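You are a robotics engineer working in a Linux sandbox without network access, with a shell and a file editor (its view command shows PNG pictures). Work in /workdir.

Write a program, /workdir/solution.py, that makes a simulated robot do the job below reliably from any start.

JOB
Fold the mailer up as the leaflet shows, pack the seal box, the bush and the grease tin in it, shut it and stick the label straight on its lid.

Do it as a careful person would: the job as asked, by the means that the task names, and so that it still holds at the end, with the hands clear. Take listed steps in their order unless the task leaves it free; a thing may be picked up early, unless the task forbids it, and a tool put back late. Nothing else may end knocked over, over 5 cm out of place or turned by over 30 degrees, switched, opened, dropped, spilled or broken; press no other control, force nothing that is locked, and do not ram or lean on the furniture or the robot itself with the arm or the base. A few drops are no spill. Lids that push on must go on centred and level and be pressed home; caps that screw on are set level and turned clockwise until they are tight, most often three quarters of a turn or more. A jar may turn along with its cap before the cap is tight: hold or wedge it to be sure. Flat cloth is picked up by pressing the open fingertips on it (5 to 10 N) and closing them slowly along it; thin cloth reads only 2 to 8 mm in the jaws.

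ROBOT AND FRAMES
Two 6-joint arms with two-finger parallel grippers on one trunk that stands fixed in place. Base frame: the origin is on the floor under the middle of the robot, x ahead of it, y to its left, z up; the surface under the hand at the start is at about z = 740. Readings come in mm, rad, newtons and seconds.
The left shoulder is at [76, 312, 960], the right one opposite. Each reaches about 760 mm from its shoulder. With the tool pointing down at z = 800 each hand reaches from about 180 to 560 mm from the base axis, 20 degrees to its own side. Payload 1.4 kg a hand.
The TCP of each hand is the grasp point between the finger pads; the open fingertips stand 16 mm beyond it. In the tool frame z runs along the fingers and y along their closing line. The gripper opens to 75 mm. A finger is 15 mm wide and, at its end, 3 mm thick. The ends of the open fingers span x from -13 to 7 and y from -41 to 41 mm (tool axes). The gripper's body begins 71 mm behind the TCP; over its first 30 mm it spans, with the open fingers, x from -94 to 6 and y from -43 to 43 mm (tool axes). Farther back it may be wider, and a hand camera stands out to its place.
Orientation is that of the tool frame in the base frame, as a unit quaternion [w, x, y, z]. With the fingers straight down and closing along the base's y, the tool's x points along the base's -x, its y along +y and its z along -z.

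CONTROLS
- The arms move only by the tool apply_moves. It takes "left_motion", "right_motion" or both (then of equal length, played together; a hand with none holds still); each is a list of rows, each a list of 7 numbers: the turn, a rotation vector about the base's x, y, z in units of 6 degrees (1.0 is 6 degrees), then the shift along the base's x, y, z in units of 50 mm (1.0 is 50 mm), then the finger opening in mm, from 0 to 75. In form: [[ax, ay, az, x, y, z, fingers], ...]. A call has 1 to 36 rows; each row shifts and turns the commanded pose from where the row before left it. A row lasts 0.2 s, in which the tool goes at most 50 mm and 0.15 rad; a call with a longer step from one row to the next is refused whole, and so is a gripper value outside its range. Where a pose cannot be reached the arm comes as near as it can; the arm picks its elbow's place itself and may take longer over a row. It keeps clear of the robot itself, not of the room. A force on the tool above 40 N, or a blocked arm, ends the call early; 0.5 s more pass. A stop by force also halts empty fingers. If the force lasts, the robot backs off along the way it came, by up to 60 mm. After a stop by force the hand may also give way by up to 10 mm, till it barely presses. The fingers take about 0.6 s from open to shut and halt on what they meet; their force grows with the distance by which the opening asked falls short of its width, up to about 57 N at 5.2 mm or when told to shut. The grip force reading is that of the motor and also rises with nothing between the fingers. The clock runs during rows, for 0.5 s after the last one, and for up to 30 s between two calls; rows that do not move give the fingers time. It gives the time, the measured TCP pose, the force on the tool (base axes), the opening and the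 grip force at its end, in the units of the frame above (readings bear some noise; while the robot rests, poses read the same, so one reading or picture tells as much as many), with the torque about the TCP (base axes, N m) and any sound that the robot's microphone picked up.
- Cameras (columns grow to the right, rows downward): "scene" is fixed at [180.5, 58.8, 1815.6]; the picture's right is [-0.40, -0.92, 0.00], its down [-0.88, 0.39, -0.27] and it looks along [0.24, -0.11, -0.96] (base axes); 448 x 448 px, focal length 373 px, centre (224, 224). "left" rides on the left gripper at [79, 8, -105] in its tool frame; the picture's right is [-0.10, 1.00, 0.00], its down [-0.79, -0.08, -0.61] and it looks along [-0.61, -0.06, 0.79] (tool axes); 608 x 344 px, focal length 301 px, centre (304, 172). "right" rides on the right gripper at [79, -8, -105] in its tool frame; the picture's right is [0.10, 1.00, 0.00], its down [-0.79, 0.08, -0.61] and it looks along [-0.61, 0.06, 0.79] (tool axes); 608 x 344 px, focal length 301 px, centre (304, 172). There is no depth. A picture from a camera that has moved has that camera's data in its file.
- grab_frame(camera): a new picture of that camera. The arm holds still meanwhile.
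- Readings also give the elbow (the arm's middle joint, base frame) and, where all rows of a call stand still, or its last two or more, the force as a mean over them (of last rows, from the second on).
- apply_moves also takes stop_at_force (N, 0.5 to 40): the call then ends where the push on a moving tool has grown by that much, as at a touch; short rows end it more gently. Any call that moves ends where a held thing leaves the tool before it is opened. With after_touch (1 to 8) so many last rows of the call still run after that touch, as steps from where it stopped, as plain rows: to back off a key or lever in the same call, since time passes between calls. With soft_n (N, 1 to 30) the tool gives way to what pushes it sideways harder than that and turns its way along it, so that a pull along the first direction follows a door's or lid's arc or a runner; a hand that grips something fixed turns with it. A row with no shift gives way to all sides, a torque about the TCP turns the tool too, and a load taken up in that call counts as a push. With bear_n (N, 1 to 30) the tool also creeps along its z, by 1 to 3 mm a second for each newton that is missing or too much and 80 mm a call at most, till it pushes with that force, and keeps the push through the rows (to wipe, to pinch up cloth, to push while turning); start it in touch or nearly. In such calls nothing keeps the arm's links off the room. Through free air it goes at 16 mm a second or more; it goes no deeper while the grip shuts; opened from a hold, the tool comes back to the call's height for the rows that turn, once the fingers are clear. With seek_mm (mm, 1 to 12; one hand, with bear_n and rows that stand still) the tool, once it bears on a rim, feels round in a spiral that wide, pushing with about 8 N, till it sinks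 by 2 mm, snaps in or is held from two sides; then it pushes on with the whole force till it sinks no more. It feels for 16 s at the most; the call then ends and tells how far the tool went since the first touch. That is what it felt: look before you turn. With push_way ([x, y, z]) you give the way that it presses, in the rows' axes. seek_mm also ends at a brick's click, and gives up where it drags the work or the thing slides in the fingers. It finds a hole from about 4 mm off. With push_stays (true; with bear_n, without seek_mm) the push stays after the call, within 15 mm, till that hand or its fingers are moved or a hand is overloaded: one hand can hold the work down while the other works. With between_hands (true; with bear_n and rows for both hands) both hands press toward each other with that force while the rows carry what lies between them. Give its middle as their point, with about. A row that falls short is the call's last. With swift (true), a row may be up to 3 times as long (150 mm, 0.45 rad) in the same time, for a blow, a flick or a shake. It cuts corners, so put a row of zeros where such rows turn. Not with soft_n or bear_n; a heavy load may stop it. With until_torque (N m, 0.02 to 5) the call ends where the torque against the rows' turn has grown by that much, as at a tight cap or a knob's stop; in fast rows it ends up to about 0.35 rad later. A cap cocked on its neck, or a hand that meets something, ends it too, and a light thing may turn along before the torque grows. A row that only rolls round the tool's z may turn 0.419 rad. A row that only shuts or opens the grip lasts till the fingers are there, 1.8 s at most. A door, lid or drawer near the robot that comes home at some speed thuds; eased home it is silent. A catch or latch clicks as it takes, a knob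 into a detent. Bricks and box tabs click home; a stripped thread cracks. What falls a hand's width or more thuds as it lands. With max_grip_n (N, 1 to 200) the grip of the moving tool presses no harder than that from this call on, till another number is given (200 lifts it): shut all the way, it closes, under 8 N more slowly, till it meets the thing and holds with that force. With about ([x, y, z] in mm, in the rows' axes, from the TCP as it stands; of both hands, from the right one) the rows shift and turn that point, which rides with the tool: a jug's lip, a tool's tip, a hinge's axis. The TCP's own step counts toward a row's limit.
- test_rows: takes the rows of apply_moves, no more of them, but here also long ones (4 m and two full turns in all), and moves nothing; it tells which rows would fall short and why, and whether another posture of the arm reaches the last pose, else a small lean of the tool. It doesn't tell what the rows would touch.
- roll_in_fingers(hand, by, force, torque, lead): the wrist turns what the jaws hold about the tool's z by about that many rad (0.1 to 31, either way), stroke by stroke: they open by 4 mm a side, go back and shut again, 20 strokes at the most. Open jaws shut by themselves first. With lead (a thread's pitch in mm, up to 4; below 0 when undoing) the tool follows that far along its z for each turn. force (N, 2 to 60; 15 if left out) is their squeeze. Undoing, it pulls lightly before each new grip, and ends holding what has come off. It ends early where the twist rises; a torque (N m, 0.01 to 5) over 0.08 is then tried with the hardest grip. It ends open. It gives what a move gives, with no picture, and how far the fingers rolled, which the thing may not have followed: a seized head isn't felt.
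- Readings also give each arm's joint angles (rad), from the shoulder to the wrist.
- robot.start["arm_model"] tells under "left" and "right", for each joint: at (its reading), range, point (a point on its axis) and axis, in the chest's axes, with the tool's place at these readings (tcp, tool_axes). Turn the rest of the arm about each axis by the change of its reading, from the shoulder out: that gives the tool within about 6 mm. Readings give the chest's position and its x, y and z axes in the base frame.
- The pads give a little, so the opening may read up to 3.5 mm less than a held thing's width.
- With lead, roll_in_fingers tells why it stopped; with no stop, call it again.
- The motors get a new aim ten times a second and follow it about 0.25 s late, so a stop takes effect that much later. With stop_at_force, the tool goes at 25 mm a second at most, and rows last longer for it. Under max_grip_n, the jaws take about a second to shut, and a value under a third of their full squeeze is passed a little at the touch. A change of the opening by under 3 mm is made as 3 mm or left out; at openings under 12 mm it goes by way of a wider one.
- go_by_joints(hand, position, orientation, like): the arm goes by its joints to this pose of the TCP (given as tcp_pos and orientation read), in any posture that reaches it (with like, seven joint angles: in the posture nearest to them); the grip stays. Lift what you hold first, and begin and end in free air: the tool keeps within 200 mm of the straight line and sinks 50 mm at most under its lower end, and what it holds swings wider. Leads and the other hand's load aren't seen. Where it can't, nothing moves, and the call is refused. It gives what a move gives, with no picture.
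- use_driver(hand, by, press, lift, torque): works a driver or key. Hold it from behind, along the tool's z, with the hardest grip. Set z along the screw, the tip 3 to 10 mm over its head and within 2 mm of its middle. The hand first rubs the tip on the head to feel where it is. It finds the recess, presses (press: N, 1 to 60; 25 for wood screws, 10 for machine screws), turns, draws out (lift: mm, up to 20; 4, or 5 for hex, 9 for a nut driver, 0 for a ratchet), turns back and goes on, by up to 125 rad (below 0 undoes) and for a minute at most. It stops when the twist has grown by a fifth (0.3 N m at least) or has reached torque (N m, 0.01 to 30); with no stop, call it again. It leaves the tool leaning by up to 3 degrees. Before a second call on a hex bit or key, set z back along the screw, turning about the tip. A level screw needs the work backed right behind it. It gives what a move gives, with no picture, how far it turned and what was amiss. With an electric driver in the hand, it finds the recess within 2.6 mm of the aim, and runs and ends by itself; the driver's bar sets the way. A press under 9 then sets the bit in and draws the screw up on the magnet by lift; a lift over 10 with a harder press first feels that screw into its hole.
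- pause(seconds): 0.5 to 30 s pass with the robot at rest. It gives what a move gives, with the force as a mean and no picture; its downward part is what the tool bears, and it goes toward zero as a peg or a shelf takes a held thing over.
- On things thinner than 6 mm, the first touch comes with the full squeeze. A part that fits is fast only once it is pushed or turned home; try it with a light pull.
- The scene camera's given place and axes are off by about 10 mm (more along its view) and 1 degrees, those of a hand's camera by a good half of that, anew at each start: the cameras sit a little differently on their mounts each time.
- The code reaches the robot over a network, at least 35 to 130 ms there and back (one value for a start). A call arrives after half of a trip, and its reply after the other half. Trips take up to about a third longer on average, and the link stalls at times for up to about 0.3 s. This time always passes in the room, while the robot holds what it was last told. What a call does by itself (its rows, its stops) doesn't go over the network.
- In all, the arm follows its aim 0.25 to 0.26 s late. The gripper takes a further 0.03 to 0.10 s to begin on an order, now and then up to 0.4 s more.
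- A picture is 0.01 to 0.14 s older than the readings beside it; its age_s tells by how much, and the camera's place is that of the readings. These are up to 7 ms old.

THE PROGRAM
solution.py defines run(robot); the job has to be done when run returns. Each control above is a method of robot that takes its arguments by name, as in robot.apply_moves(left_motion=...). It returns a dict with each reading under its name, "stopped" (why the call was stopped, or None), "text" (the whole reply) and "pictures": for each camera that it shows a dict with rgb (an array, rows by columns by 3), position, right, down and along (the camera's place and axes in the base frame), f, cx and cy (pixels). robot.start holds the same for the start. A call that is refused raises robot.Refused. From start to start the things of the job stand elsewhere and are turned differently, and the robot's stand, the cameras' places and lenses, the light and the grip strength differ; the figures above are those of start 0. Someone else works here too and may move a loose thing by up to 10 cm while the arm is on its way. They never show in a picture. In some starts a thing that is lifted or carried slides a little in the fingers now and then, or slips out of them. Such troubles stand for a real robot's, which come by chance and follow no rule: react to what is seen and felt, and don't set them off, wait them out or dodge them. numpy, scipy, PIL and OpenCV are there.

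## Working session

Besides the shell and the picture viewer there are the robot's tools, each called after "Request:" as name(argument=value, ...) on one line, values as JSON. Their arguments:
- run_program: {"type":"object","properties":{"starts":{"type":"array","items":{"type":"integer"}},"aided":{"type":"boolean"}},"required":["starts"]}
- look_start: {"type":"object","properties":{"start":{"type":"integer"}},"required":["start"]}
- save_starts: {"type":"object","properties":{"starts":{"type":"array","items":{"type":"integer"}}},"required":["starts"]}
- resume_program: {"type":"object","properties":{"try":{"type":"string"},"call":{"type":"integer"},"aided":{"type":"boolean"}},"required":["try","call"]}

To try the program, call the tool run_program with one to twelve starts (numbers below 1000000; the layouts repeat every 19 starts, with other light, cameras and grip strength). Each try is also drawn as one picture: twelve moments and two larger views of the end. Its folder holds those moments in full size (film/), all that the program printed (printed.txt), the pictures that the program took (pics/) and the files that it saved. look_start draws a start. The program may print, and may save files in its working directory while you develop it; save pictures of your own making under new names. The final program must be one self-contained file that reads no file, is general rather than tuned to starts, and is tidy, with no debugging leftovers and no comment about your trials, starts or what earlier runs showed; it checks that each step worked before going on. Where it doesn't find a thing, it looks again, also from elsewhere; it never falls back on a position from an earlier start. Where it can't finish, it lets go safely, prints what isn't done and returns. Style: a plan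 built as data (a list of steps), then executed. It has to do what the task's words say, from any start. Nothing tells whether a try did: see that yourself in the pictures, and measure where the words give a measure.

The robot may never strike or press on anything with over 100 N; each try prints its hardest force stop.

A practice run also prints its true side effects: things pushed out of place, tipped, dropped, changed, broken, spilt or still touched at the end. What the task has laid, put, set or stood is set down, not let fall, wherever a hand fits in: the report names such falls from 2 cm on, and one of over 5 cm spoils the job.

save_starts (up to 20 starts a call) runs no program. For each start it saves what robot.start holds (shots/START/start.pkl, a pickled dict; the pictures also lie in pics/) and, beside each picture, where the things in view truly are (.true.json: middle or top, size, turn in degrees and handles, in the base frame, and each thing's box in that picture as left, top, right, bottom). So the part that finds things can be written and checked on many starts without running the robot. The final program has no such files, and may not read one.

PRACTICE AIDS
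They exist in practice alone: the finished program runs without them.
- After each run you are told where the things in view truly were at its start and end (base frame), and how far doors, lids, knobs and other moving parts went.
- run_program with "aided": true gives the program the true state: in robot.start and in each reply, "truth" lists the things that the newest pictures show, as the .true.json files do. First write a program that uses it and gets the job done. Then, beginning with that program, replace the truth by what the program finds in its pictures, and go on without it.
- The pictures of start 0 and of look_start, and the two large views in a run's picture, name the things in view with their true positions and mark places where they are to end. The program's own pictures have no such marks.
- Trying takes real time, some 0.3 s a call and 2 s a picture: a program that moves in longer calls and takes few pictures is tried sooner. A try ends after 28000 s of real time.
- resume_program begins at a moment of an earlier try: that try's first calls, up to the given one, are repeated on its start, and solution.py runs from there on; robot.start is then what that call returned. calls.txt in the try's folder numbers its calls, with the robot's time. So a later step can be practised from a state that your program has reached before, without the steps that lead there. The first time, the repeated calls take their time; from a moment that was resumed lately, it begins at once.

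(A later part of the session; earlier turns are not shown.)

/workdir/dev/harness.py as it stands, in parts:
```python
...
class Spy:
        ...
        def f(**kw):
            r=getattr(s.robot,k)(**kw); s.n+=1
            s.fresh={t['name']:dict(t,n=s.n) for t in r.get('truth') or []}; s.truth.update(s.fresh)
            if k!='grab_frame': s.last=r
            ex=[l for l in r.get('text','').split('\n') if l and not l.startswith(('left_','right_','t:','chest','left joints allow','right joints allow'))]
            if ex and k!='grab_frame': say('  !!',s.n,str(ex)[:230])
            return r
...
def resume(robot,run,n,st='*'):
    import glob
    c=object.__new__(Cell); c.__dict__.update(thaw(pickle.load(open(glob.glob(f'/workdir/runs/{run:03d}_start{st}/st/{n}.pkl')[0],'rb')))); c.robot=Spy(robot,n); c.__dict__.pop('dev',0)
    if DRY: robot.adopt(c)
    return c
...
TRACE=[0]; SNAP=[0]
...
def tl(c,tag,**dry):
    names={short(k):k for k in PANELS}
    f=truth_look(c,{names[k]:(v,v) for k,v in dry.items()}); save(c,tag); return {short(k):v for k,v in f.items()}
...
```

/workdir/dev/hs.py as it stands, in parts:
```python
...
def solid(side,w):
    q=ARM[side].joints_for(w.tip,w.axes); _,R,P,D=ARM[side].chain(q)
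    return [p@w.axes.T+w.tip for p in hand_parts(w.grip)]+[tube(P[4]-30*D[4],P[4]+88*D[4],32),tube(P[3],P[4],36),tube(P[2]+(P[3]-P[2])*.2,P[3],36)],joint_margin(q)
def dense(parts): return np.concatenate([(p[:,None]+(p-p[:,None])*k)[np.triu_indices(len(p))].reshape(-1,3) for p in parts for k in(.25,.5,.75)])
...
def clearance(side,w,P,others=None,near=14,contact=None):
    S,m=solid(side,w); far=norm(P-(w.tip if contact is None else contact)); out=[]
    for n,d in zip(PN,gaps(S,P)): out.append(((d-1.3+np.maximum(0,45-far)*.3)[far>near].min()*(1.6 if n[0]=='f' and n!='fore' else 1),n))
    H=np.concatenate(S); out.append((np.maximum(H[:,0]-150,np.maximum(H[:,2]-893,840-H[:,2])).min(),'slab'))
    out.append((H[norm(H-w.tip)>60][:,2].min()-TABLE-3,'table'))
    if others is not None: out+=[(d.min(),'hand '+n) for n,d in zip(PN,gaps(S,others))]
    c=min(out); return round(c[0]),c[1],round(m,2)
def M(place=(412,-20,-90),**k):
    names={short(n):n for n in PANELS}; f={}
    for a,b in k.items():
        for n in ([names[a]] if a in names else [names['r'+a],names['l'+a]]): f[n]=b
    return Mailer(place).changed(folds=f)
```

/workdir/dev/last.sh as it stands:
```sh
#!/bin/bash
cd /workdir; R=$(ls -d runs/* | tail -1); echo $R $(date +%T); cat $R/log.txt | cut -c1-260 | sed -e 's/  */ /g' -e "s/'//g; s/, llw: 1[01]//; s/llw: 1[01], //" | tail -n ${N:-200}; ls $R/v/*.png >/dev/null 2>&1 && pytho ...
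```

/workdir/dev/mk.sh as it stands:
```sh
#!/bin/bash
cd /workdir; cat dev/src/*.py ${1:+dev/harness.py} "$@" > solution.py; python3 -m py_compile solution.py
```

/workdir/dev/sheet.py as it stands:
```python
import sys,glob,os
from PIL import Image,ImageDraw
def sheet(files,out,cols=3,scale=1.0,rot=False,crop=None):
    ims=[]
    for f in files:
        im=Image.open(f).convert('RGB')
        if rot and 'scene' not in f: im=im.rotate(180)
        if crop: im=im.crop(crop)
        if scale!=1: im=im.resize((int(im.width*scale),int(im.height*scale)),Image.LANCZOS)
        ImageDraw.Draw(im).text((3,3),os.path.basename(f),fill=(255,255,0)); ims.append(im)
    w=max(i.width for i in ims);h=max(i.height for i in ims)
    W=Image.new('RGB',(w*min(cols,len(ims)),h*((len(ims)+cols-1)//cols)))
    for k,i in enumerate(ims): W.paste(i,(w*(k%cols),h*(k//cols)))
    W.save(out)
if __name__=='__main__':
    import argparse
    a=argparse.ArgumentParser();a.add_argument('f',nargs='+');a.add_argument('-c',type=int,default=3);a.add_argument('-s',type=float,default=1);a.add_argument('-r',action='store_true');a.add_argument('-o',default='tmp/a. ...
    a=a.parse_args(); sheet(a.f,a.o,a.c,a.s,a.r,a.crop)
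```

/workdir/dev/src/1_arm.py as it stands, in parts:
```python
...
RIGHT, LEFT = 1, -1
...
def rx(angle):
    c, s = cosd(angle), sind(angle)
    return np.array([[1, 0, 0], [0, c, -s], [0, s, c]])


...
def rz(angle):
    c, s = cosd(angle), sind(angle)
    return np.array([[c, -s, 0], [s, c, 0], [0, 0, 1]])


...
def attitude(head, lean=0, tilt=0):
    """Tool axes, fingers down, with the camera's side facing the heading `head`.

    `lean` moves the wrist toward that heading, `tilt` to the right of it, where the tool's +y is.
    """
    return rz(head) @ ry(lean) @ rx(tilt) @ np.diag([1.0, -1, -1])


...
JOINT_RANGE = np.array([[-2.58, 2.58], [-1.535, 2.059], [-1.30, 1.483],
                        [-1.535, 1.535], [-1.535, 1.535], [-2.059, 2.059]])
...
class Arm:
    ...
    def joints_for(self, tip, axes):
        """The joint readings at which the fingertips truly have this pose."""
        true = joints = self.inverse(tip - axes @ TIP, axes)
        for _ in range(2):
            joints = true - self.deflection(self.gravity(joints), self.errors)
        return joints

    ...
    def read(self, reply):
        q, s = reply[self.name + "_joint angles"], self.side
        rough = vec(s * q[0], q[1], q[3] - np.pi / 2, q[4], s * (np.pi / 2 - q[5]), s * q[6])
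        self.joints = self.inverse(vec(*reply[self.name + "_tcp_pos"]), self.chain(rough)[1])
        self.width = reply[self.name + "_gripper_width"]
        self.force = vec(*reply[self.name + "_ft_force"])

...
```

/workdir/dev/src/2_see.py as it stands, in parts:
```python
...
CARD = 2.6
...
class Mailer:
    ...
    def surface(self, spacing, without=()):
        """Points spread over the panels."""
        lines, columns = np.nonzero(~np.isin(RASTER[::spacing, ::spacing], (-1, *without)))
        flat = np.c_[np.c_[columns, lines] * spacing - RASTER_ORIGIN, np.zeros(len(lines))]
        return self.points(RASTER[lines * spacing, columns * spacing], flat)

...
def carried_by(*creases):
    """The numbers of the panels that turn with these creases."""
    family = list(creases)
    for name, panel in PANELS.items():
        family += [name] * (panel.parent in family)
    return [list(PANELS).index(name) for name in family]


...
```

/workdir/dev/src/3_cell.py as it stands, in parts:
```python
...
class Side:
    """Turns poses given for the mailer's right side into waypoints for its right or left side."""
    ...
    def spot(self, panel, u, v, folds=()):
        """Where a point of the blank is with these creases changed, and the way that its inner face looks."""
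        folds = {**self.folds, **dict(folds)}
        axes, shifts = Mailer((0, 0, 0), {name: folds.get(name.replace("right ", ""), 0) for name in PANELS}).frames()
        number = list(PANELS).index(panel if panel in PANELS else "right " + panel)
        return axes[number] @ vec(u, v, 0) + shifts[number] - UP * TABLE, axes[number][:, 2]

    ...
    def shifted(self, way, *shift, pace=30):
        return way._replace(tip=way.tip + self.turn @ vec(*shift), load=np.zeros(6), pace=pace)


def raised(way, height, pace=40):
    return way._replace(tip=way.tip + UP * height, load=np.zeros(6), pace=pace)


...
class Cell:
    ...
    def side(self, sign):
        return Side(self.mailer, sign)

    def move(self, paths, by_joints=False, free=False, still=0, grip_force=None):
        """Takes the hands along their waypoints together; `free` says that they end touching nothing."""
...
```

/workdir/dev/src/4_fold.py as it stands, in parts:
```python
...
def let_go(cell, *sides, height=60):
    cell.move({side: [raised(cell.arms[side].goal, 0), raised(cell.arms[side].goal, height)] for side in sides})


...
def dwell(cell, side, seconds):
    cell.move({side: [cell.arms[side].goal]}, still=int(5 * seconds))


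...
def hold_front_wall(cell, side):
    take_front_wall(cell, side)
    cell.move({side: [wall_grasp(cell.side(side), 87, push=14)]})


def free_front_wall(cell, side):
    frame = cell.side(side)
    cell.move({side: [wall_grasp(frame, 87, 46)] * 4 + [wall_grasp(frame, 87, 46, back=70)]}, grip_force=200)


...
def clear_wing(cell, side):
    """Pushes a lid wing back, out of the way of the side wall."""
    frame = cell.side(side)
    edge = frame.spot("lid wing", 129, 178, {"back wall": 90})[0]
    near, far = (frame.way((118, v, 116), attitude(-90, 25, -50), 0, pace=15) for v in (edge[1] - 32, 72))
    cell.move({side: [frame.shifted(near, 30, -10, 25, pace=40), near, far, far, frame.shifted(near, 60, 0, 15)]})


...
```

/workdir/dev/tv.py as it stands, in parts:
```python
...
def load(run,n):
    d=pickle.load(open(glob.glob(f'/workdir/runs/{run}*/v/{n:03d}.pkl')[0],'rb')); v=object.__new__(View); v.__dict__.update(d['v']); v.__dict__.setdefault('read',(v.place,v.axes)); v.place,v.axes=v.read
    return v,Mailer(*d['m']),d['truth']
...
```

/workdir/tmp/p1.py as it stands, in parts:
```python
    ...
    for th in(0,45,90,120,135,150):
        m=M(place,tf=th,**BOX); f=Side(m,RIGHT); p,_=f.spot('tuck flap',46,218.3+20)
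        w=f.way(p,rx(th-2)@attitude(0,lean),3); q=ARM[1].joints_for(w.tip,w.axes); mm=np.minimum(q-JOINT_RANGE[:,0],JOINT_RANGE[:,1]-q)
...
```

```bash
cd /workdir; cat > dev/src/5_lid.py <<'E'


# ---------------------------------------------------------------- the lid

def pincher(frame, flap, u, v, axes, angle, lid=None, gap=0, push=0):
    """The pose in which one fingertip holds a flap of the lid at this angle while the other finger backs the lid."""
    folds = {flap: angle, "lid": frame.folds["lid"] if lid is None else lid}
    finger = -np.sign(axes[1, 1])
    across = -finger * axes[:, 1]
    point, inward = frame.spot(flap, u, v, folds)
    point = point - inward * (gap + CARD / 2 + 7 * abs(inward @ axes[:, 0]) + 3 * max(0, -inward @ across))
    corner, lid_inward = frame.spot("lid", min(u, 80), min(v, 218.3), folds)
    grip = max((corner - point) @ across, (corner - point) @ lid_inward / (across @ lid_inward))
    grip += CARD / 2 + gap + np.interp(angle, (85, 115), (10, 0))
    force = push * (inward - max(0, inward @ across) * across)
    return frame.way(point, axes, np.clip(grip, 14, 75), finger, force, 10)


def pinch_over(cell, side, flap, u, v, axes, peak, strength):
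    """Leads a flap round and pinches it against the lid, so that it stays square when let go."""
    frame = cell.side(side)
    start = frame.folds[flap.replace("right ", "")]

    def way(angle, **options):
        return pincher(frame, flap, u, v, axes, angle, **options)

    entry = way(start, gap=12)
    outside = entry._replace(tip=entry.tip - 50 * entry.axes[:, 2], pace=30)
    cell.move({side: [frame.shifted(outside, 25, -60, 30), outside, entry]})
    cell.move({side: [way(angle, push=strength * (0.15 + angle / 120)) for angle in np.linspace(start, peak, 14)]},
              grip_force=16)
    dwell(cell, side, 6)
    clear = way(80, gap=10)
    cell.move({side: [way(angle) for angle in np.linspace(peak - 8, 80, 5)]
               + [clear, clear._replace(tip=clear.tip - 50 * clear.axes[:, 2], pace=30)]}, grip_force=200)


def crease_tuck(cell, side, peak=148):
    frame, axes = cell.side(-side), attitude(180, -55)
    point = frame.spot("lid", 57, 185)[0]
    grasp, clear = frame.way(point, axes, 0, pace=15), frame.way(point + (95, 0, 25), axes, 44)
    cell.move({-side: [frame.shifted(clear, 0, -50, 40), clear]}, True, True)
    cell.move({-side: [grasp._replace(grip=44)]})
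    cell.move({-side: [grasp]}, still=5, grip_force=40)
    pinch_over(cell, side, "tuck flap", 0, 254, attitude(0, 30), peak, 5)
    cell.move({-side: [grasp._replace(grip=44)] * 4 + [clear]}, grip_force=200)


def crease_wing(cell, side, peak=156):
    hold_front_wall(cell, -side)
    pinch_over(cell, side, "lid wing", 115, 176, attitude(180, -55), peak, 3)
    free_front_wall(cell, -side)


def shut_lid(cell, side):
    """Pinches the tuck flap in, leads it past the front wall, and presses the lid down."""
    frame = cell.side(side)
    lid, tuck = frame.folds["lid"], frame.folds["tuck flap"]

    def way(lid, tuck, **options):
        return pincher(frame, "tuck flap", 0, 251, attitude(0, 15, 0.42 * max(lid, 0)), tuck, lid, **options)

    entry = way(lid, tuck, gap=10)
    cell.move({side: [raised(entry, 40), entry]}, True, True)
    cell.move({side: [way(lid, angle, push=(angle - tuck) / 10) for angle in np.linspace(tuck, 120, 4)]}, grip_force=16)
    for angles in np.linspace(lid, 70, 13)[1:].reshape(-1, 3):
        cell.move({side: [way(angle, 120, push=4) for angle in angles]})

    def presser(lid, grip, push):
        point, inward = frame.spot("lid", 0, 188, {"lid": lid})
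        return frame.way(point - 3 * inward, attitude(0, 15, 29), grip, -1, push * inward, 6)

    cell.move({side: [presser(70, 40, 2), presser(72, 60, 3)]}, grip_force=200)
    cell.move({side: [presser(80, 60, 5), presser(91, 60, 7), presser(92, 60, 14)]}, still=15)
    let_go(cell, side)
E
sed -i 's/start = frame.folds\[flap.replace("right ", "")\]/start = frame.folds[flap]/' dev/src/5_lid.py
cat > dev/x5.py <<'E'
@guard
def run(robot):
    c=resume(robot,55,369,5); c.mailer.folds.update({'left back ear':90,'back wall':89})
    TRACE[0]=4; SNAP[0]=1
    crease_tuck(c,RIGHT); f=tl(c,'tuck',tf=85)
    crease_wing(c,RIGHT); f=tl(c,'rw',rlw=88)
    crease_wing(c,LEFT); f=tl(c,'lw',llw=88)
    shut_lid(c,RIGHT); f=tl(c,'shut',l=90)
E
dev/mk.sh dev/x5.py && python3 dev/fake.py 5; ls runs/029_start7/v | head -20;  python3 dev/sheet.py -c 3 -s 0.9 -r $(ls runs/029_start7/v/*.png | head -5) $(ls runs/029_start11/v/*.png | head -4)
```

```text
-- 5
   traced2:1326/crease_tuck:1182 {'l finger llw': (-1, '1/1')}
   traced2:1326/pinch_over:1167 {'r joint3': (-0.04, '9/14'), 'r joint2': (-0.03, '14/14')}
002.pkl
002_scene.png
004.pkl
004_right.png
005.pkl
005_left.png
007.pkl
007_right.png
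008.pkl
008_left.png
011.pkl
011_right.png
013.pkl
013_right.png
015.pkl
015_right.png
017.pkl
017_right.png
019.pkl
019_right.pngTraceback (most recent call last):
  File "/workdir/dev/fake.py", line 32, in <module>
    FAKE=Fake(i); print('--',i); run(FAKE)
                                 ~~~^^^^^^
  File "solution.py", line 1309, in run
  File "solution.py", line 1333, in run
  File "solution.py", line 1183, in crease_tuck
  File "solution.py", line 1167, in pinch_over
  File "solution.py", line 1326, in traced2
  File "solution.py", line 1286, in traced
  File "<string>", line 36, in _move
  File "solution.py", line 658, in move
Trouble: the right hand cannot reach there
```

View /workdir/tmp/a.png

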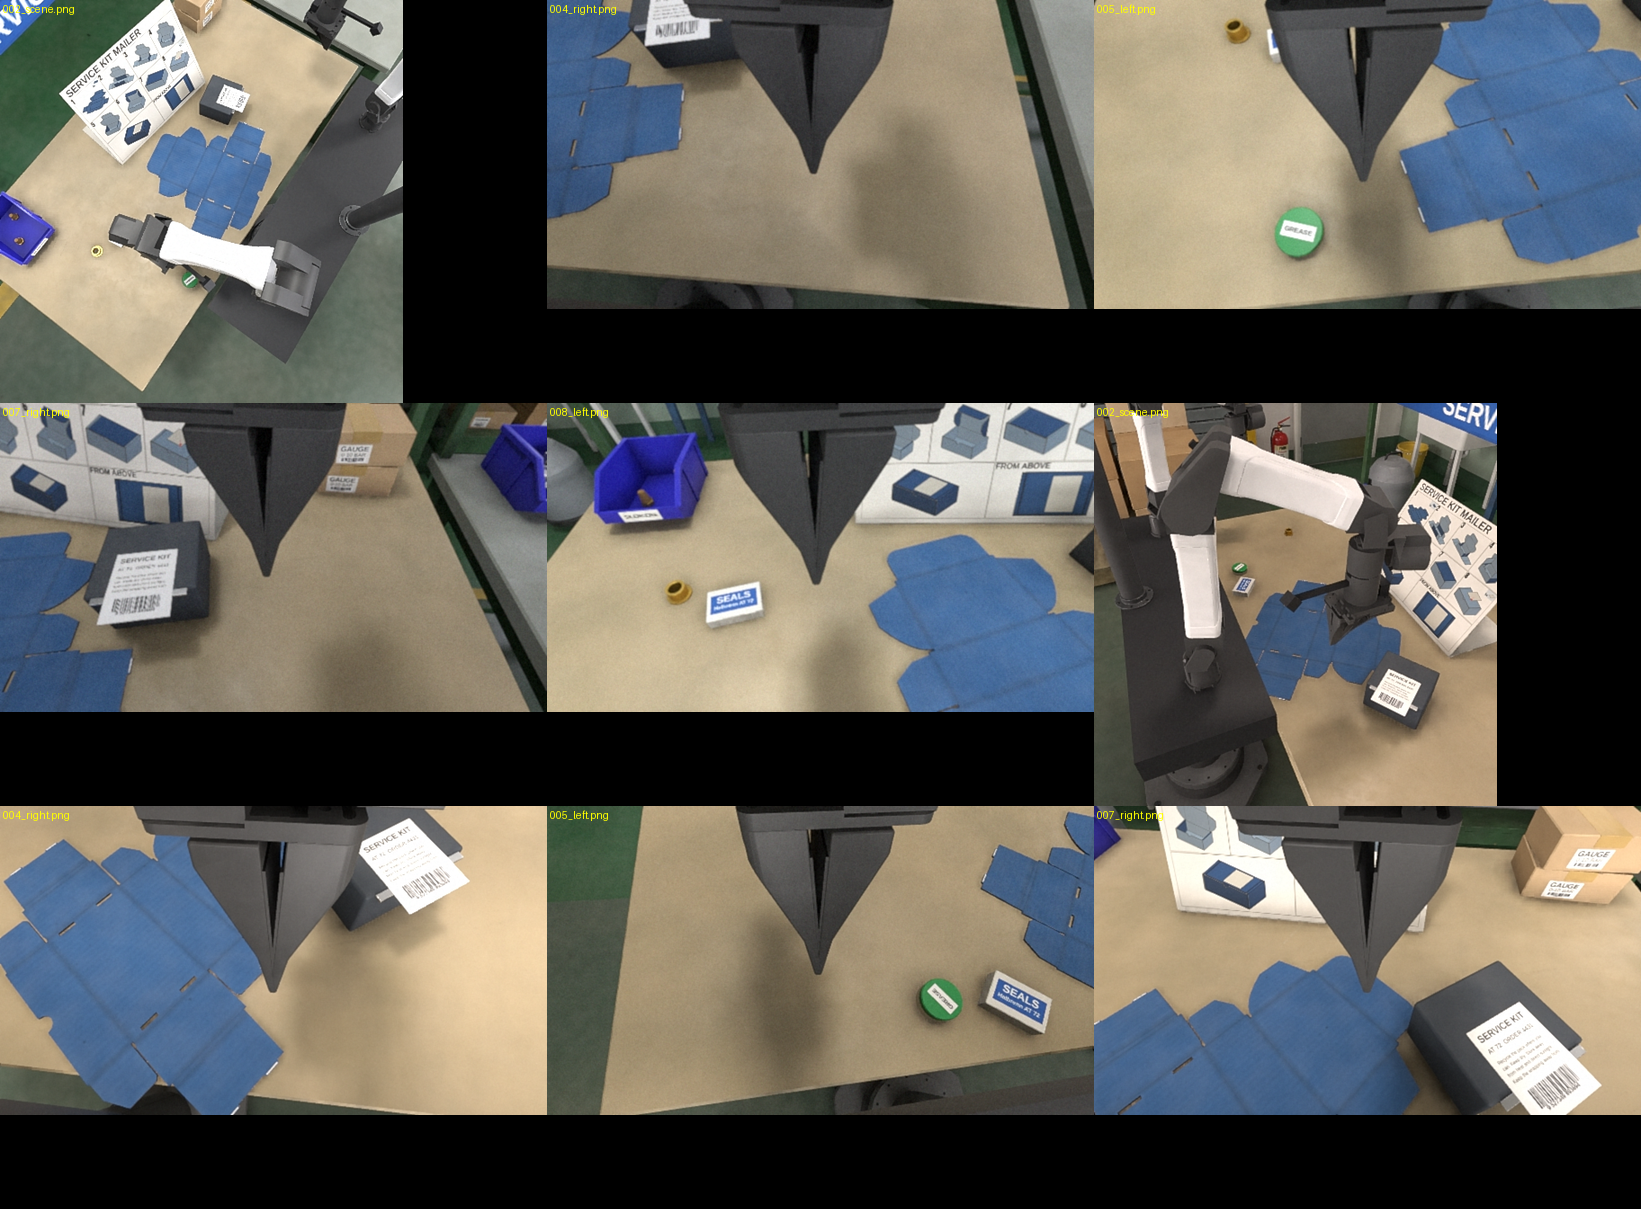

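```bash
cd /workdir; python3 - <<'E'
p='dev/src/5_lid.py'; s=open(p).read()
s=s.replace('''    outside = entry._replace(tip=entry.tip - 50 * entry.axes[:, 2], pace=30)
    cell.move({side: [frame.shifted(outside, 25, -60, 30), outside, entry]})
''','''    outside = frame.shifted(entry, 155 - u, 0, 0)
    cell.move({side: [frame.shifted(outside, 10, -60, 10)]}, True, True)
    cell.move({side: [outside, entry._replace(pace=25)]})
''')
open(p,'w').write(s)
E
dev/mk.sh dev/x5.py && python3 dev/fake.py 5
```

```text
-- 5
   traced2:1327/crease_tuck:1183 {'l finger llw': (-1, '1/1')}
   traced2:1327/pinch_over:1168 {'r joint2': (-0.03, '10/10')}Traceback (most recent call last):
  File "/workdir/dev/fake.py", line 32, in <module>
    FAKE=Fake(i); print('--',i); run(FAKE)
                                 ~~~^^^^^^
  File "solution.py", line 1310, in run
  File "solution.py", line 1334, in run
  File "solution.py", line 1184, in crease_tuck
  File "solution.py", line 1168, in pinch_over
  File "solution.py", line 1327, in traced2
  File "solution.py", line 1287, in traced
  File "<string>", line 36, in _move
  File "solution.py", line 658, in move
Trouble: the right hand cannot reach there
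```

```bash
cd /workdir; cat > tmp/p1.py <<'E'
exec(open('/workdir/dev/hs.py').read())
BOX=dict(fw=89,bw=88,fe=90,be=90,ow=90,wt=81,iw=99)
for place in((432,-5,-95),(400,40,-90),(370,0,-90)):
  m=M(place,**BOX); f=Side(m,RIGHT); print(place)
  for lean,tilt in((0,0),(30,0),(45,0),(30,15),(45,15),(55,10),(-30,0)):
    out=[]
    for p in((165,6,210),(155,66,200),(0,66,200),(0,30,160),(0,30,230)):
        w=f.way(p,attitude(0,lean,tilt) if lean>=0 else attitude(180,lean,-tilt),3); q=ARM[1].joints_for(w.tip,w.axes); mm=np.minimum(q-JOINT_RANGE[:,0],JOINT_RANGE[:,1]-q)
        out.append(f'{mm.min():.2f}/{mm.argmin()}({q[mm.argmin()]:.2f})')
    print('  ',lean,tilt,' | '.join(out))
E
python3 tmp/p1.py
```

```text
(432, -5, -95)
   0 0 0.13/3(1.41) | -0.05/3(1.59) | -0.21/3(1.75) | -0.16/3(1.70) | -0.28/3(1.81)
   30 0 0.41/3(1.13) | 0.32/3(1.21) | 0.25/3(1.29) | 0.59/3(0.94) | 0.29/3(1.25)
   45 0 0.51/3(1.03) | 0.44/3(1.09) | 0.66/3(0.87) | 0.88/4(0.65) | 0.66/3(0.87)
   30 15 0.80/3(0.74) | 0.78/3(0.76) | 0.76/3(0.78) | 0.98/3(0.55) | 0.72/3(0.82)
   45 15 0.88/4(0.66) | 0.87/4(0.66) | 1.08/4(0.45) | 1.11/4(0.42) | 1.06/3(0.47)
   55 10 0.64/4(0.90) | 0.64/4(0.89) | 0.85/4(0.68) | 0.88/4(0.65) | 0.88/4(0.65)
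   -30 0 0.38/5(1.68) | 0.37/5(1.69) | -0.02/5(2.08) | -0.06/5(2.12) | -0.06/5(2.12)
(400, 40, -90)
   0 0 0.12/3(1.41) | -0.07/3(1.60) | -0.21/3(1.74) | -0.16/3(1.70) | -0.27/3(1.81)
   30 0 0.43/3(1.10) | 0.35/3(1.19) | 0.24/3(1.30) | 0.60/3(0.94) | 0.28/3(1.25)
   45 0 0.55/3(0.98) | 0.49/3(1.05) | 0.68/3(0.85) | 0.90/4(0.64) | 0.68/3(0.85)
   30 15 0.82/3(0.72) | 0.79/3(0.74) | 0.75/3(0.78) | 0.98/3(0.55) | 0.71/3(0.82)
   45 15 0.90/4(0.63) | 0.89/4(0.64) | 1.10/4(0.43) | 1.14/4(0.40) | 1.07/3(0.46)
   55 10 0.66/4(0.88) | 0.66/4(0.88) | 0.88/4(0.66) | 0.91/4(0.63) | 0.91/4(0.63)
   -30 0 0.34/5(1.72) | 0.33/5(1.73) | -0.05/5(2.11) | -0.09/5(2.15) | -0.09/5(2.15)
(370, 0, -90)
   0 0 0.21/3(1.32) | 0.13/3(1.40) | -0.24/3(1.78) | 0.03/3(1.50) | -0.32/3(1.85)
   30 0 0.42/3(1.12) | 0.38/3(1.16) | 0.45/3(1.09) | 0.70/3(0.83) | 0.43/3(1.11)
   45 0 0.47/3(1.06) | 0.45/3(1.08) | 0.76/3(0.78) | 0.88/4(0.66) | 0.74/3(0.80)
   30 15 0.78/3(0.76) | 0.80/3(0.74) | 0.85/3(0.68) | 1.05/3(0.48) | 0.79/3(0.75)
   45 15 0.84/4(0.69) | 0.84/4(0.69) | 1.08/4(0.46) | 1.06/2(0.43) | 1.10/3(0.43)
   55 10 0.61/4(0.93) | 0.62/4(0.92) | 0.84/4(0.69) | 0.87/4(0.66) | 0.87/4(0.66)
   -30 0 0.45/3(1.08) | 0.43/3(1.10) | 0.01/5(2.05) | -0.04/5(2.10) | -0.04/5(2.10)
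```

```bash
cd /workdir; sed -n 1160,1170p solution.py; python3 - <<'E'
import pickle
d=pickle.load(open('/workdir/runs/055_start5/st/369.pkl','rb')); print(d['mailer']); print(d.keys())
E
tail -5 runs/055_start5/log.txt | cut -c1-300
```

```text
    start = frame.folds[flap]

    def way(angle, **options):
        return pincher(frame, flap, u, v, axes, angle, **options)

    entry = way(start, gap=12)
    outside = frame.shifted(entry, 155 - u, 0, 0)
    cell.move({side: [frame.shifted(outside, 10, -60, 10)]}, True, True)
    cell.move({side: [outside, entry._replace(pace=25)]})
    cell.move({side: [way(angle, push=strength * (0.15 + angle / 120)) for angle in np.linspace(start, peak, 14)]},
              grip_force=16)
('obj', 'Mailer', {'place': array([430.78792454,  -4.88065505, -95.04675163]), 'folds': {'floor': 0.0, 'front wall': 89.4, 'back wall': 87, 'lid': 0.0, 'tuck flap': -0.2, 'right front ear': 89.5, 'right back ear': 89.5, 'right lid wing': 0.0, 'right outer wall': 89.6, 'right wall top': 80.3, 'right inner wall': 98.9, 'left front ear': 89.5, 'left back ear': 94.5, 'left lid wing': -1.6, 'left outer wall': 89.6, 'left wall top': 83.1, 'left inner wall': 96.1}})
dict_keys(['arms', 'mailer', 'table', 'things', 'heard', 'off'])
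  !! 362 ['heard: click, click']
   362  l at [-87  -6  20] err [ -1.8  -5.3 -12.1] F [ 0.3 -0.4 15. ] cmd [  0.    0.  -16.2] w 9 {'lfe': 90, 'low': 90, 'liw': 98, 'lwt': 83, 'lbe': 90, 'rfe': 90, 'fw': 87, 'riw': 99, 'rwt': 80, 'row': 90, 'bw': 89}
latched True
   369 at [438.  -5. -95.] {'fw': 89, 'bw': 87, 'rfe': 90, 'rbe': 90, 'row': 90, 'rwt': 80, 'riw': 99, 'lfe': 90, 'lbe': 94, 'llw': -2, 'low': 90, 'lwt': 83, 'liw': 96}
== call 369 t=661 rolled
```

```bash
cd /workdir; sed -i 's/254, attitude(0, 30), peak/254, attitude(0, 42, 10), peak/; s/attitude(0, 15, 0.42 \* max(lid, 0))/attitude(0, 35, 8 + 0.3 * lid)/; s/attitude(0, 15, 29)/attitude(0, 35, 29)/' dev/src/5_lid.py; dev/mk.sh dev/x5.py && python3 dev/fake.py 5
```

```text
-- 5
   traced2:1327/crease_tuck:1183 {'l finger llw': (-1, '1/1')}
   traced2:1327/pinch_over:1169 {'r finger tf': (-9, '13/15'), 'r body tf': (-16, '15/15')}
   traced2:1327/dwell:930 {'r finger tf': (-8, '1/1'), 'r body tf': (-16, '1/1')}
   traced2:1327/pinch_over:1173 {'r finger tf': (-9, '2/12'), 'r body tf': (-16, '1/12')}
== call 379 t=34 tuck
   traced2:1327/hold_front_wall:1030 {'l finger fw': (-2, '5/5')}
   traced2:1327/pinch_over:1169 {'r finger rlw': (-2, '2/15'), 'r body rlw': (-1, '15/15')}
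   traced2:1327/dwell:930 {'r body rlw': (-1, '1/1')}
   traced2:1327/pinch_over:1173 {'r body rlw': (2, '1/12')}
== call 389 t=68 rw
   traced2:1327/hold_front_wall:1030 {'r finger fw': (-2, '5/5')}
   traced2:1327/pinch_over:1169 {'l finger llw': (-2, '2/15'), 'l body llw': (3, '15/15')}
   traced2:1327/dwell:930 {'l body llw': (3, '1/1')}
   traced2:1327/pinch_over:1173 {'l body llw': (5, '1/12')}
== call 399 t=101 lw
   traced2:1327/shut_lid:1204 {'r finger tf': (-2, '5/5')}
   traced2:1327/shut_lid:1206 {'r finger tf': (-4, '5/5')}
   traced2:1327/shut_lid:1206 {'r finger tf': (-5, '2/3')}
   traced2:1327/shut_lid:1206 {'r body tf': (6, '2/3')}
== call 409 t=121 shut
dry ok
```

Request:
resume_program(try="055_start5", call=369, aided=true)

```text
start 5: the program ran to its end; ended at 805 s after 73 calls; force stops 0; side effects: pk mailer on the floor; picture: runs/056_start5/film.png
truly, at the start (base frame, mm): mailer middle [440.0, -51.0, 741.0], turned -91.0 degrees; seal box middle [476.0, 268.0, 748.0], turned -32.0 degrees; mailer inside top [444.0, -51.0, 743.0], turned -91.0 degrees; bush middle [608.0, 206.0, 749.0], turned 171.0 degrees; grease tin middle [608.0, 294.0, 749.0], turned -75.0 degrees; label middle [626.0, -426.0, 815.0], turned -94.0 degrees; mailer front wall middle [357.0, -50.0, 741.0], turned to 0.0 degrees (shut 90.0, open 0.0); mailer right front ear middle [357.0, -161.0, 741.0], turned to -0.0 degrees (shut 90.0, open 0.0); mailer left front ear middle [359.0, 61.0, 741.0], turned to -0.0 degrees (shut 90.0, open 0.0); mailer right outer wall middle [439.0, -171.0, 741.0], turned to -0.0 degrees (shut 90.0, open 0.0); mailer right wall top middle [438.0, -204.0, 741.0], turned to 0.0 degrees (shut 90.0, open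 0.0); mailer left outer wall middle [441.0, 70.0, 741.0], turned to -0.0 degrees (shut 90.0, open 0.0); mailer right inner wall middle [438.0, -236.0, 741.0], turned to 0.0 degrees (shut 90.0, open 0.0); mailer left wall top middle [442.0, 103.0, 741.0], turned to 0.0 degrees (shut 90.0, open 0.0); mailer back wall middle [524.0, -51.0, 741.0], turned to -0.0 degrees (shut 90.0, open 0.0); mailer right back ear middle [521.0, -163.0, 741.0], turned to 0.0 degrees (shut 90.0, open 0.0)
truly, at the end (base frame, mm): mailer middle [279.0, -73.0, 55.0], turned -76.0 degrees; seal box middle [476.0, 268.0, 748.0], turned -32.0 degrees; mailer inside top [281.0, -73.0, 51.0], turned -76.0 degrees; bush middle [608.0, 206.0, 749.0], turned 171.0 degrees; grease tin middle [608.0, 294.0, 749.0], turned -75.0 degrees; label middle [626.0, -426.0, 815.0], turned -94.0 degrees
truly, parts that move: mailer front wall turns from 90 (shut) to 0 (open) degrees: 0 at the start, 0 to 91.3 on the way, 90.3 at the end; mailer right front ear turns from 90 (shut) to 0 (open) degrees: -0 at the start, -0 to -0 on the way, -0 at the end; mailer left front ear turns from 90 (shut) to 0 (open) degrees: -0 at the start, -0 to 98.4 on the way, 89.5 at the end; mailer right outer wall turns from 90 (shut) to 0 (open) degrees: -0 at the start, -0 to 89.6 on the way, 89.6 at the end; mailer right wall top turns from 90 (shut) to 0 (open) degrees: 0 at the start, 0 to 80.3 on the way, 80.2 at the end; mailer left outer wall turns from 90 (shut) to 0 (open) degrees: -0 at the start, -0 to 90.6 on the way, 89.6 at the end; mailer right inner wall turns from 90 (shut) to 0 (open) degrees: 0 at the start, 0 to 99 on the way, 99 at the end; mailer left wall top turns from 90 (shut) to 0 (open) degrees: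 0 at the start, 0 to 94.7 on the way, 83.8 at the end
```

```bash
cd /workdir; dev/last.sh 5 0.55 60 | sed -e 's/\(lfe\|rfe\|lbe\|rbe\|low\|row\|liw\|riw\|lwt\|rwt\): [0-9]*,* *//g' | cut -c1-170; python3 dev/sheet.py -c 5 -s 0.55 -r $(ls runs/056_start5/v/*.png | head -25)
```

```text
runs/056_start5 02:46:54
 375 r at [ 2 56 201] err [-2.1 5.9 2.5] F [0.6 3.7 2.2] cmd [ 0. -1.8 -1.2] w 26 {tf: 12, l: 2, bw: 90, }
 376 r at [ 3 46 182] err [-3.3 14.9 9.2] F [-0.1 5.9 6.6] cmd [-0. -0.8 -4. ] w 45 {tf: 31, l: 2, bw: 90, }
 377 r at [ 2 42 152] err [-4.9 24.7 21. ] F [0.2 2.8 9.1] cmd [-0.3 0.7 -5.3] w 37 {tf: 39, l: 2, bw: 90, }
 378 r at [ 2 48 139] err [-6.2 23.1 18. ] F [1.9 0.1 4.7] cmd [-0.6 0.7 -4.4] w 27 {tf: 43, l: 2, bw: 90, }
 379 r at [ 2 48 139] err [-6.2 23. 18.2] F [1.3 0.9 5.9] cmd [-0.6 0.7 -4.4] w 27 {tf: 43, l: 2, bw: 90, }
 386 at [433. -10. -96.] {fw: 89, bw: 89, tf: 23, llw: 2, }
== call 386 t=700 tuck
 389 l at [-40 -56 35] err [-2. -3. -4.8] F [ 0.2 0.9 14. ] cmd [ 0. 0. -14.] w 3 {fw: 90, bw: 90, llw: 2, }
 393 r at [112 54 124] err [ 3. 4.3 -1.4] F [1.4 2.6 0.8] cmd [-0.8 -1.1 0. ] w 27 {rlw: 12, fw: 90, bw: 90, }
 394 r at [ 89 45 124] err [ 2.4 5.3 -0.9] F [ 2.8 1.9 -0.6] cmd [-2.5 -0.3 0. ] w 45 {rlw: 69, fw: 90, }
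 395 r at [ 60 42 124] err [-1.6 -1.6 -0.5] F [ 1.6 -3.4 0.3] cmd [-2.8 0. -0. ] w 30 {rlw: 132, fw: 89, l: -2, tf: 18, }
 396 r at [ 49 48 124] err [ 0.1 -0.5 -0.3] F [ 1.3 0. -1.6] cmd [-1.8 0. -0.1] w 18 {rlw: 155, fw: 89, l: -2, tf: 18, }
 397 r at [ 49 48 124] err [ 0. -0.5 -0.6] F [ 0.8 -1.2 0.4] cmd [-1.8 0. -0.1] w 18 {rlw: 155, fw: 89, l: -2, tf: 18, }
 404 at [421. -2. -95.] {fw: 89, bw: 89, tf: 18, rlw: 91, llw: 2, }
== call 404 t=741 rw
 407 r at [ 40 -56 35] err [ 2.9 -2.1 -4.4] F [-0.3 1.2 18.4] cmd [ 0. 0. -14.] w 3 {fw: 90, rlw: 91, bw: 90, }
 411 l at [-112 55 124] err [ 0.1 0.5 -0.8] F [-2.8 3.1 0.4] cmd [ 0.8 -1.1 0. ] w 27 {llw: 9, fw: 91, rlw: 91, bw: 91, }
 412 l at [-89 46 124] err [-4.2 10.5 3.7] F [-1.8 4.2 0.7] cmd [ 2.6 -0.2 0. ] w 46 {llw: 15, fw: 91, rlw: 91, l: 8, bw: 91, }
 413 l at [-60 43 124] err [-1.2 10.3 5.9] F [-3.4 -1.4 1.3] cmd [ 2.8 0. -0.1] w 30 {llw: 14, fw: 91, l: 8, tf: 19, rlw: 91, bw: 91}
 414 l at [-49 49 124] err [1.1 4.7 3.2] F [-2. -0.3 0.4] cmd [ 1.8 -0. -0.1] w 18 {llw: 14, fw: 91, l: 6, tf: 19, rlw: 91, bw: 91}
 415 l at [-49 49 124] err [1.1 4.7 3.3] F [-2.1 0. 1.9] cmd [ 1.8 -0. -0.1] w 18 {llw: 14, fw: 91, l: 6, tf: 19, rlw: 91, bw: 91}
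 422 at [405. -7. -92.] {fw: 89, bw: 89, tf: 20, rlw: 90, llw: 2, }
== call 422 t=781 lw
 424 r at [ 1 42 156] err [ 8.3 6.3 10.1] F [ 4.2 -1.4 16.6] cmd [-0.3 1.1 -9.2] w 34 {tf: 25, l: 8, rlw: 90, llw: 2, bw: 91, fw: 90}
 426 r at [ 2 15 143] err [ 0. 16.2 24.6] F [ 3.7 -2.3 9.3] cmd [-0.3 0.7 -3.2] w 31 {tf: 28, l: 12, rlw: 90, llw: 2, bw: 91, fw: 90}
 428 r at [ 3 -5 124] err [ 3.6 -0.2 -5.8] F [0. 1.6 0.6] cmd [-0.5 0.8 -2.5] w 34 {l: 6, tf: 24, llw: 2, bw: 91, rlw: 90, }
 430 r at [ 4 -17 100] err [-0.3 4.3 2.8] F [-0.7 -0. 1.3] cmd [-0.8 0.8 -1.7] w 37 {l: 5, bw: 91, llw: 2, tf: 23, rlw: 90, }
 432 r at [ 6 -21 74] err [-2.1 1.7 2.3] F [-0.7 1.4 1.3] cmd [-1. 0.7 -0.8] w 44 {rlw: 91, tf: 23, bw: 91, llw: 2, }
 !! 434 [heard: thud]
 434 r at [ -8 -41 76] err [ 14.8 -16.6 -21.9] F [ 0. -0.1 0.7] cmd [-0. -1. -2.8] w 60 {}
 436 r at [ -8 -46 50] err [ 33.5 -31.9 -37.5] F [ 4.3 -2.2 20.4] cmd [ 0. 0.2 -14. ] w 60 {}
 442 at [279. -73. -76.] {fw: 89, bw: 89, tf: 20, rlw: 90, llw: 2, }
== call 442 t=804 shut
```

View /workdir/tmp/a.png

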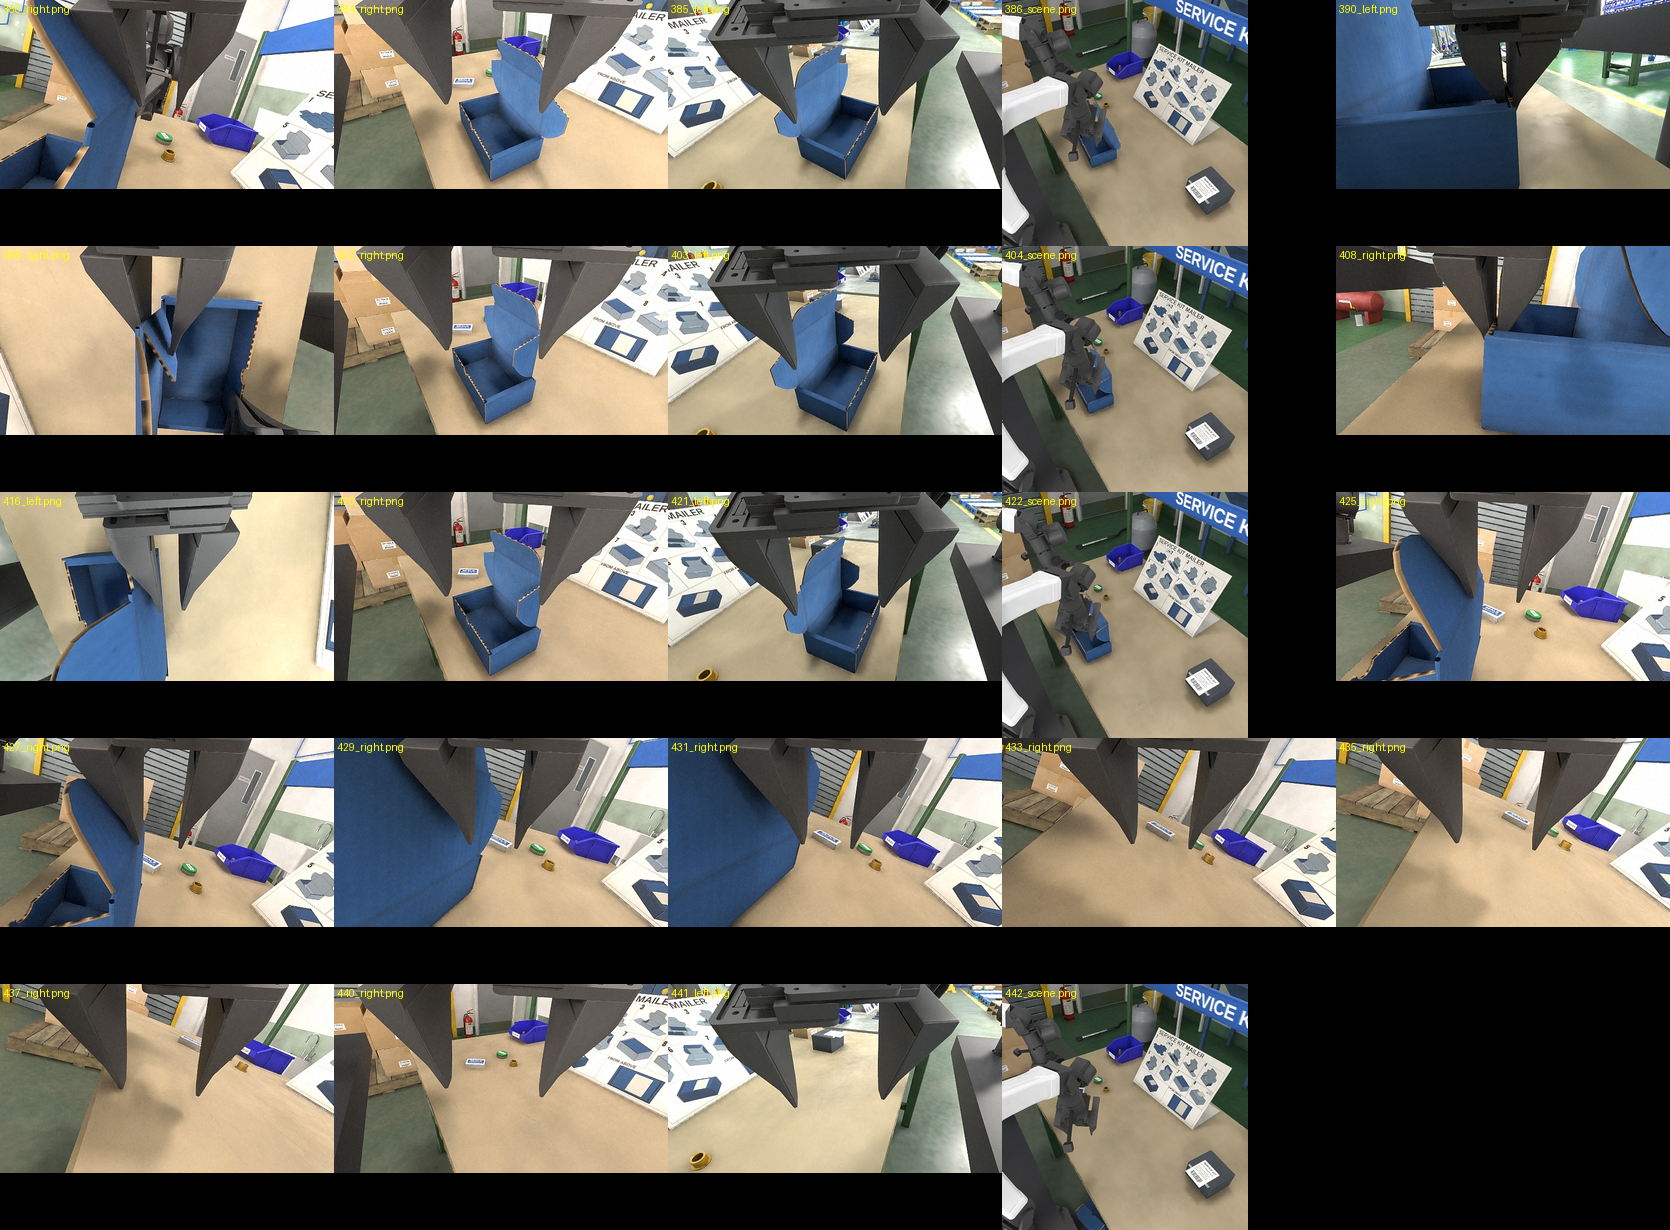

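```bash
cd /workdir; cat > tmp/p1.py <<'E'
exec(open('/workdir/dev/hs.py').read())
BOX=dict(fw=89,bw=89,fe=90,be=90,ow=90,wt=81,iw=99)
for place in((430,-10,-90),(400,40,-90),(370,-40,-90)):
  print(place)
  H=Side(M(place),LEFT).way((87,-16,44),attitude(-90,50),9); O=dense(solid(LEFT,H)[0])
  print(' anchor',[clearance(LEFT,H,M(place,**BOX,lw=90,tf=t).surface(3,carried_by('left outer wall','left front ear','left back ear')),near=0) for t in(0,70,90,120)])
  for lean in(35,45,55):
    out=[]
    for th in(0,60,100,120,135,150):
        m=M(place,rlw=th,**BOX); f=Side(m,RIGHT); p,_=f.spot('lid wing',106,180)
        w=f.way(p,rz(-th)@attitude(0,lean),3); q=ARM[1].joints_for(w.tip,w.axes); mm=np.minimum(q-JOINT_RANGE[:,0],JOINT_RANGE[:,1]-q)
        c=clearance(RIGHT,w,m.surface(3,carried_by('right lid wing')),O,near=0); out.append(f'{th}:{mm.min():.2f}/{mm.argmin()} {c[0]}{c[1]}')
    print('  wing',lean,' | '.join(out))
  for lean in(10,25,40):
    out=[]
    for th in(0,45,70,80,90):
        m=M(place,tf=th+12*th/80,l=-12*th/80,lw=90,**BOX); f=Side(m,RIGHT); p,_=f.spot('tuck flap',20,218.3+26)
        w=f.way(p,rx(th)@attitude(0,lean),3); q=ARM[1].joints_for(w.tip,w.axes); mm=np.minimum(q-JOINT_RANGE[:,0],JOINT_RANGE[:,1]-q)
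        c=clearance(RIGHT,w,m.surface(3,[4]),O,near=0); out.append(f'{th}:{mm.min():.2f}/{mm.argmin()} {c[0]}{c[1]}')
    print('  tuck',lean,' | '.join(out))
E
python3 tmp/p1.py | sed 's/np.float64//g'
```

```text
(430, -10, -90)
 anchor [(9, 'f-r', (0.75)), (9, 'f-r', (0.75)), (9, 'f-r', (0.75)), (9, 'f-r', (0.75))]
  wing 35 0:0.61/3 14f+r | 60:1.17/2 12f-r | 100:1.04/3 -2f+r | 120:0.74/3 -10f+r | 135:0.45/3 -14f+r | 150:0.11/3 -16f+r
  wing 45 0:0.69/3 36f+t | 60:0.95/2 34f+r | 100:0.99/4 19f+r | 120:0.80/4 7f+r | 135:0.48/3 -10hand cam | 150:0.01/3 -11body
  wing 55 0:0.58/4 43f+t | 60:0.75/2 41f+t | 100:0.85/4 32body | 120:0.63/4 -10hand wrist | 135:0.48/3 -10hand wrist | 150:-0.18/3 -9hand cam
  tuck 10 0:-0.14/3 40f+t | 45:1.05/5 -11hand body | 70:0.81/5 -12hand wrist | 80:0.44/3 -14hand body | 90:0.04/3 -14hand body
  tuck 25 0:0.18/3 35f+t | 45:0.95/5 -2hand body | 70:0.66/3 0hand body | 80:0.28/3 5hand body | 90:-0.07/3 5hand f+r
  tuck 40 0:0.50/3 34f+t | 45:0.88/5 17hand f+r | 70:0.52/3 11hand f-r | 80:0.18/3 15hand f-r | 90:-0.13/3 15body
(400, 40, -90)
 anchor [(9, 'f-r', (0.5)), (9, 'f-r', (0.5)), (9, 'f-r', (0.5)), (9, 'f-r', (0.5))]
  wing 35 0:0.74/3 14f+r | 60:1.17/2 12f+r | 100:0.95/3 -2f+r | 120:0.62/3 -10f+r | 135:0.30/3 -14f+r | 150:-0.07/3 -16f+r
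  wing 45 0:0.80/4 36f+t | 60:0.94/2 34f+r | 100:0.91/4 19f+r | 120:0.70/3 7f+r | 135:0.27/3 -10hand cam | 150:-0.37/3 -11body
  wing 55 0:0.62/4 43f+t | 60:0.74/2 41f+t | 100:0.75/4 32body | 120:0.59/4 -9hand wrist | 135:0.19/3 -9hand wrist | 150:-0.49/3 -9hand cam
  tuck 10 0:-0.12/3 40f+t | 45:1.08/4 -10hand body | 70:0.78/4 -11hand body | 80:0.54/3 -14hand body | 90:0.11/3 -14hand body
  tuck 25 0:0.24/3 35f+t | 45:1.05/5 0hand body | 70:0.72/3 1hand body | 80:0.34/3 6hand f+r | 90:-0.01/3 5hand f+r
  tuck 40 0:0.63/3 34f+t | 45:0.95/2 18hand f+r | 70:0.54/3 11hand f-r | 80:0.21/3 16hand f-r | 90:-0.10/3 15body
(370, -40, -90)
 anchor [(9, 'f-r', (0.7)), (9, 'f-r', (0.7)), (9, 'f-r', (0.7)), (9, 'f-r', (0.7))]
  wing 35 0:0.71/3 14f+r | 60:0.88/2 12f+r | 100:1.03/2 -2f+r | 120:0.84/3 -10f+r | 135:0.59/3 -14f+r | 150:0.29/5 -16f+r
  wing 45 0:0.70/5 36f+t | 60:0.67/2 34f+r | 100:0.87/2 19f+r | 120:0.79/4 7f+r | 135:0.52/5 -10hand cam | 150:0.16/5 -11body
  wing 55 0:0.58/4 43f+t | 60:0.48/2 41f+t | 100:0.72/2 23hand wrist | 120:0.61/4 -8hand wrist | 135:0.41/5 -12hand wrist | 150:0.00/5 -9hand cam
  tuck 10 0:0.19/3 40f+t | 45:0.98/2 -8hand body | 70:0.61/2 -27hand wrist | 80:0.32/3 -14hand body | 90:-0.16/3 -14hand body
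  tuck 25 0:0.44/3 35f+t | 45:0.79/2 -1hand body | 70:0.44/2 -7hand body | 80:0.13/3 -6hand body | 90:-0.30/3 5hand f+r
  tuck 40 0:0.66/3 34f+t | 45:0.66/2 10hand body | 70:0.35/2 6hand f-r | 80:-0.00/3 11hand f-r | 90:-0.38/3 15body
```

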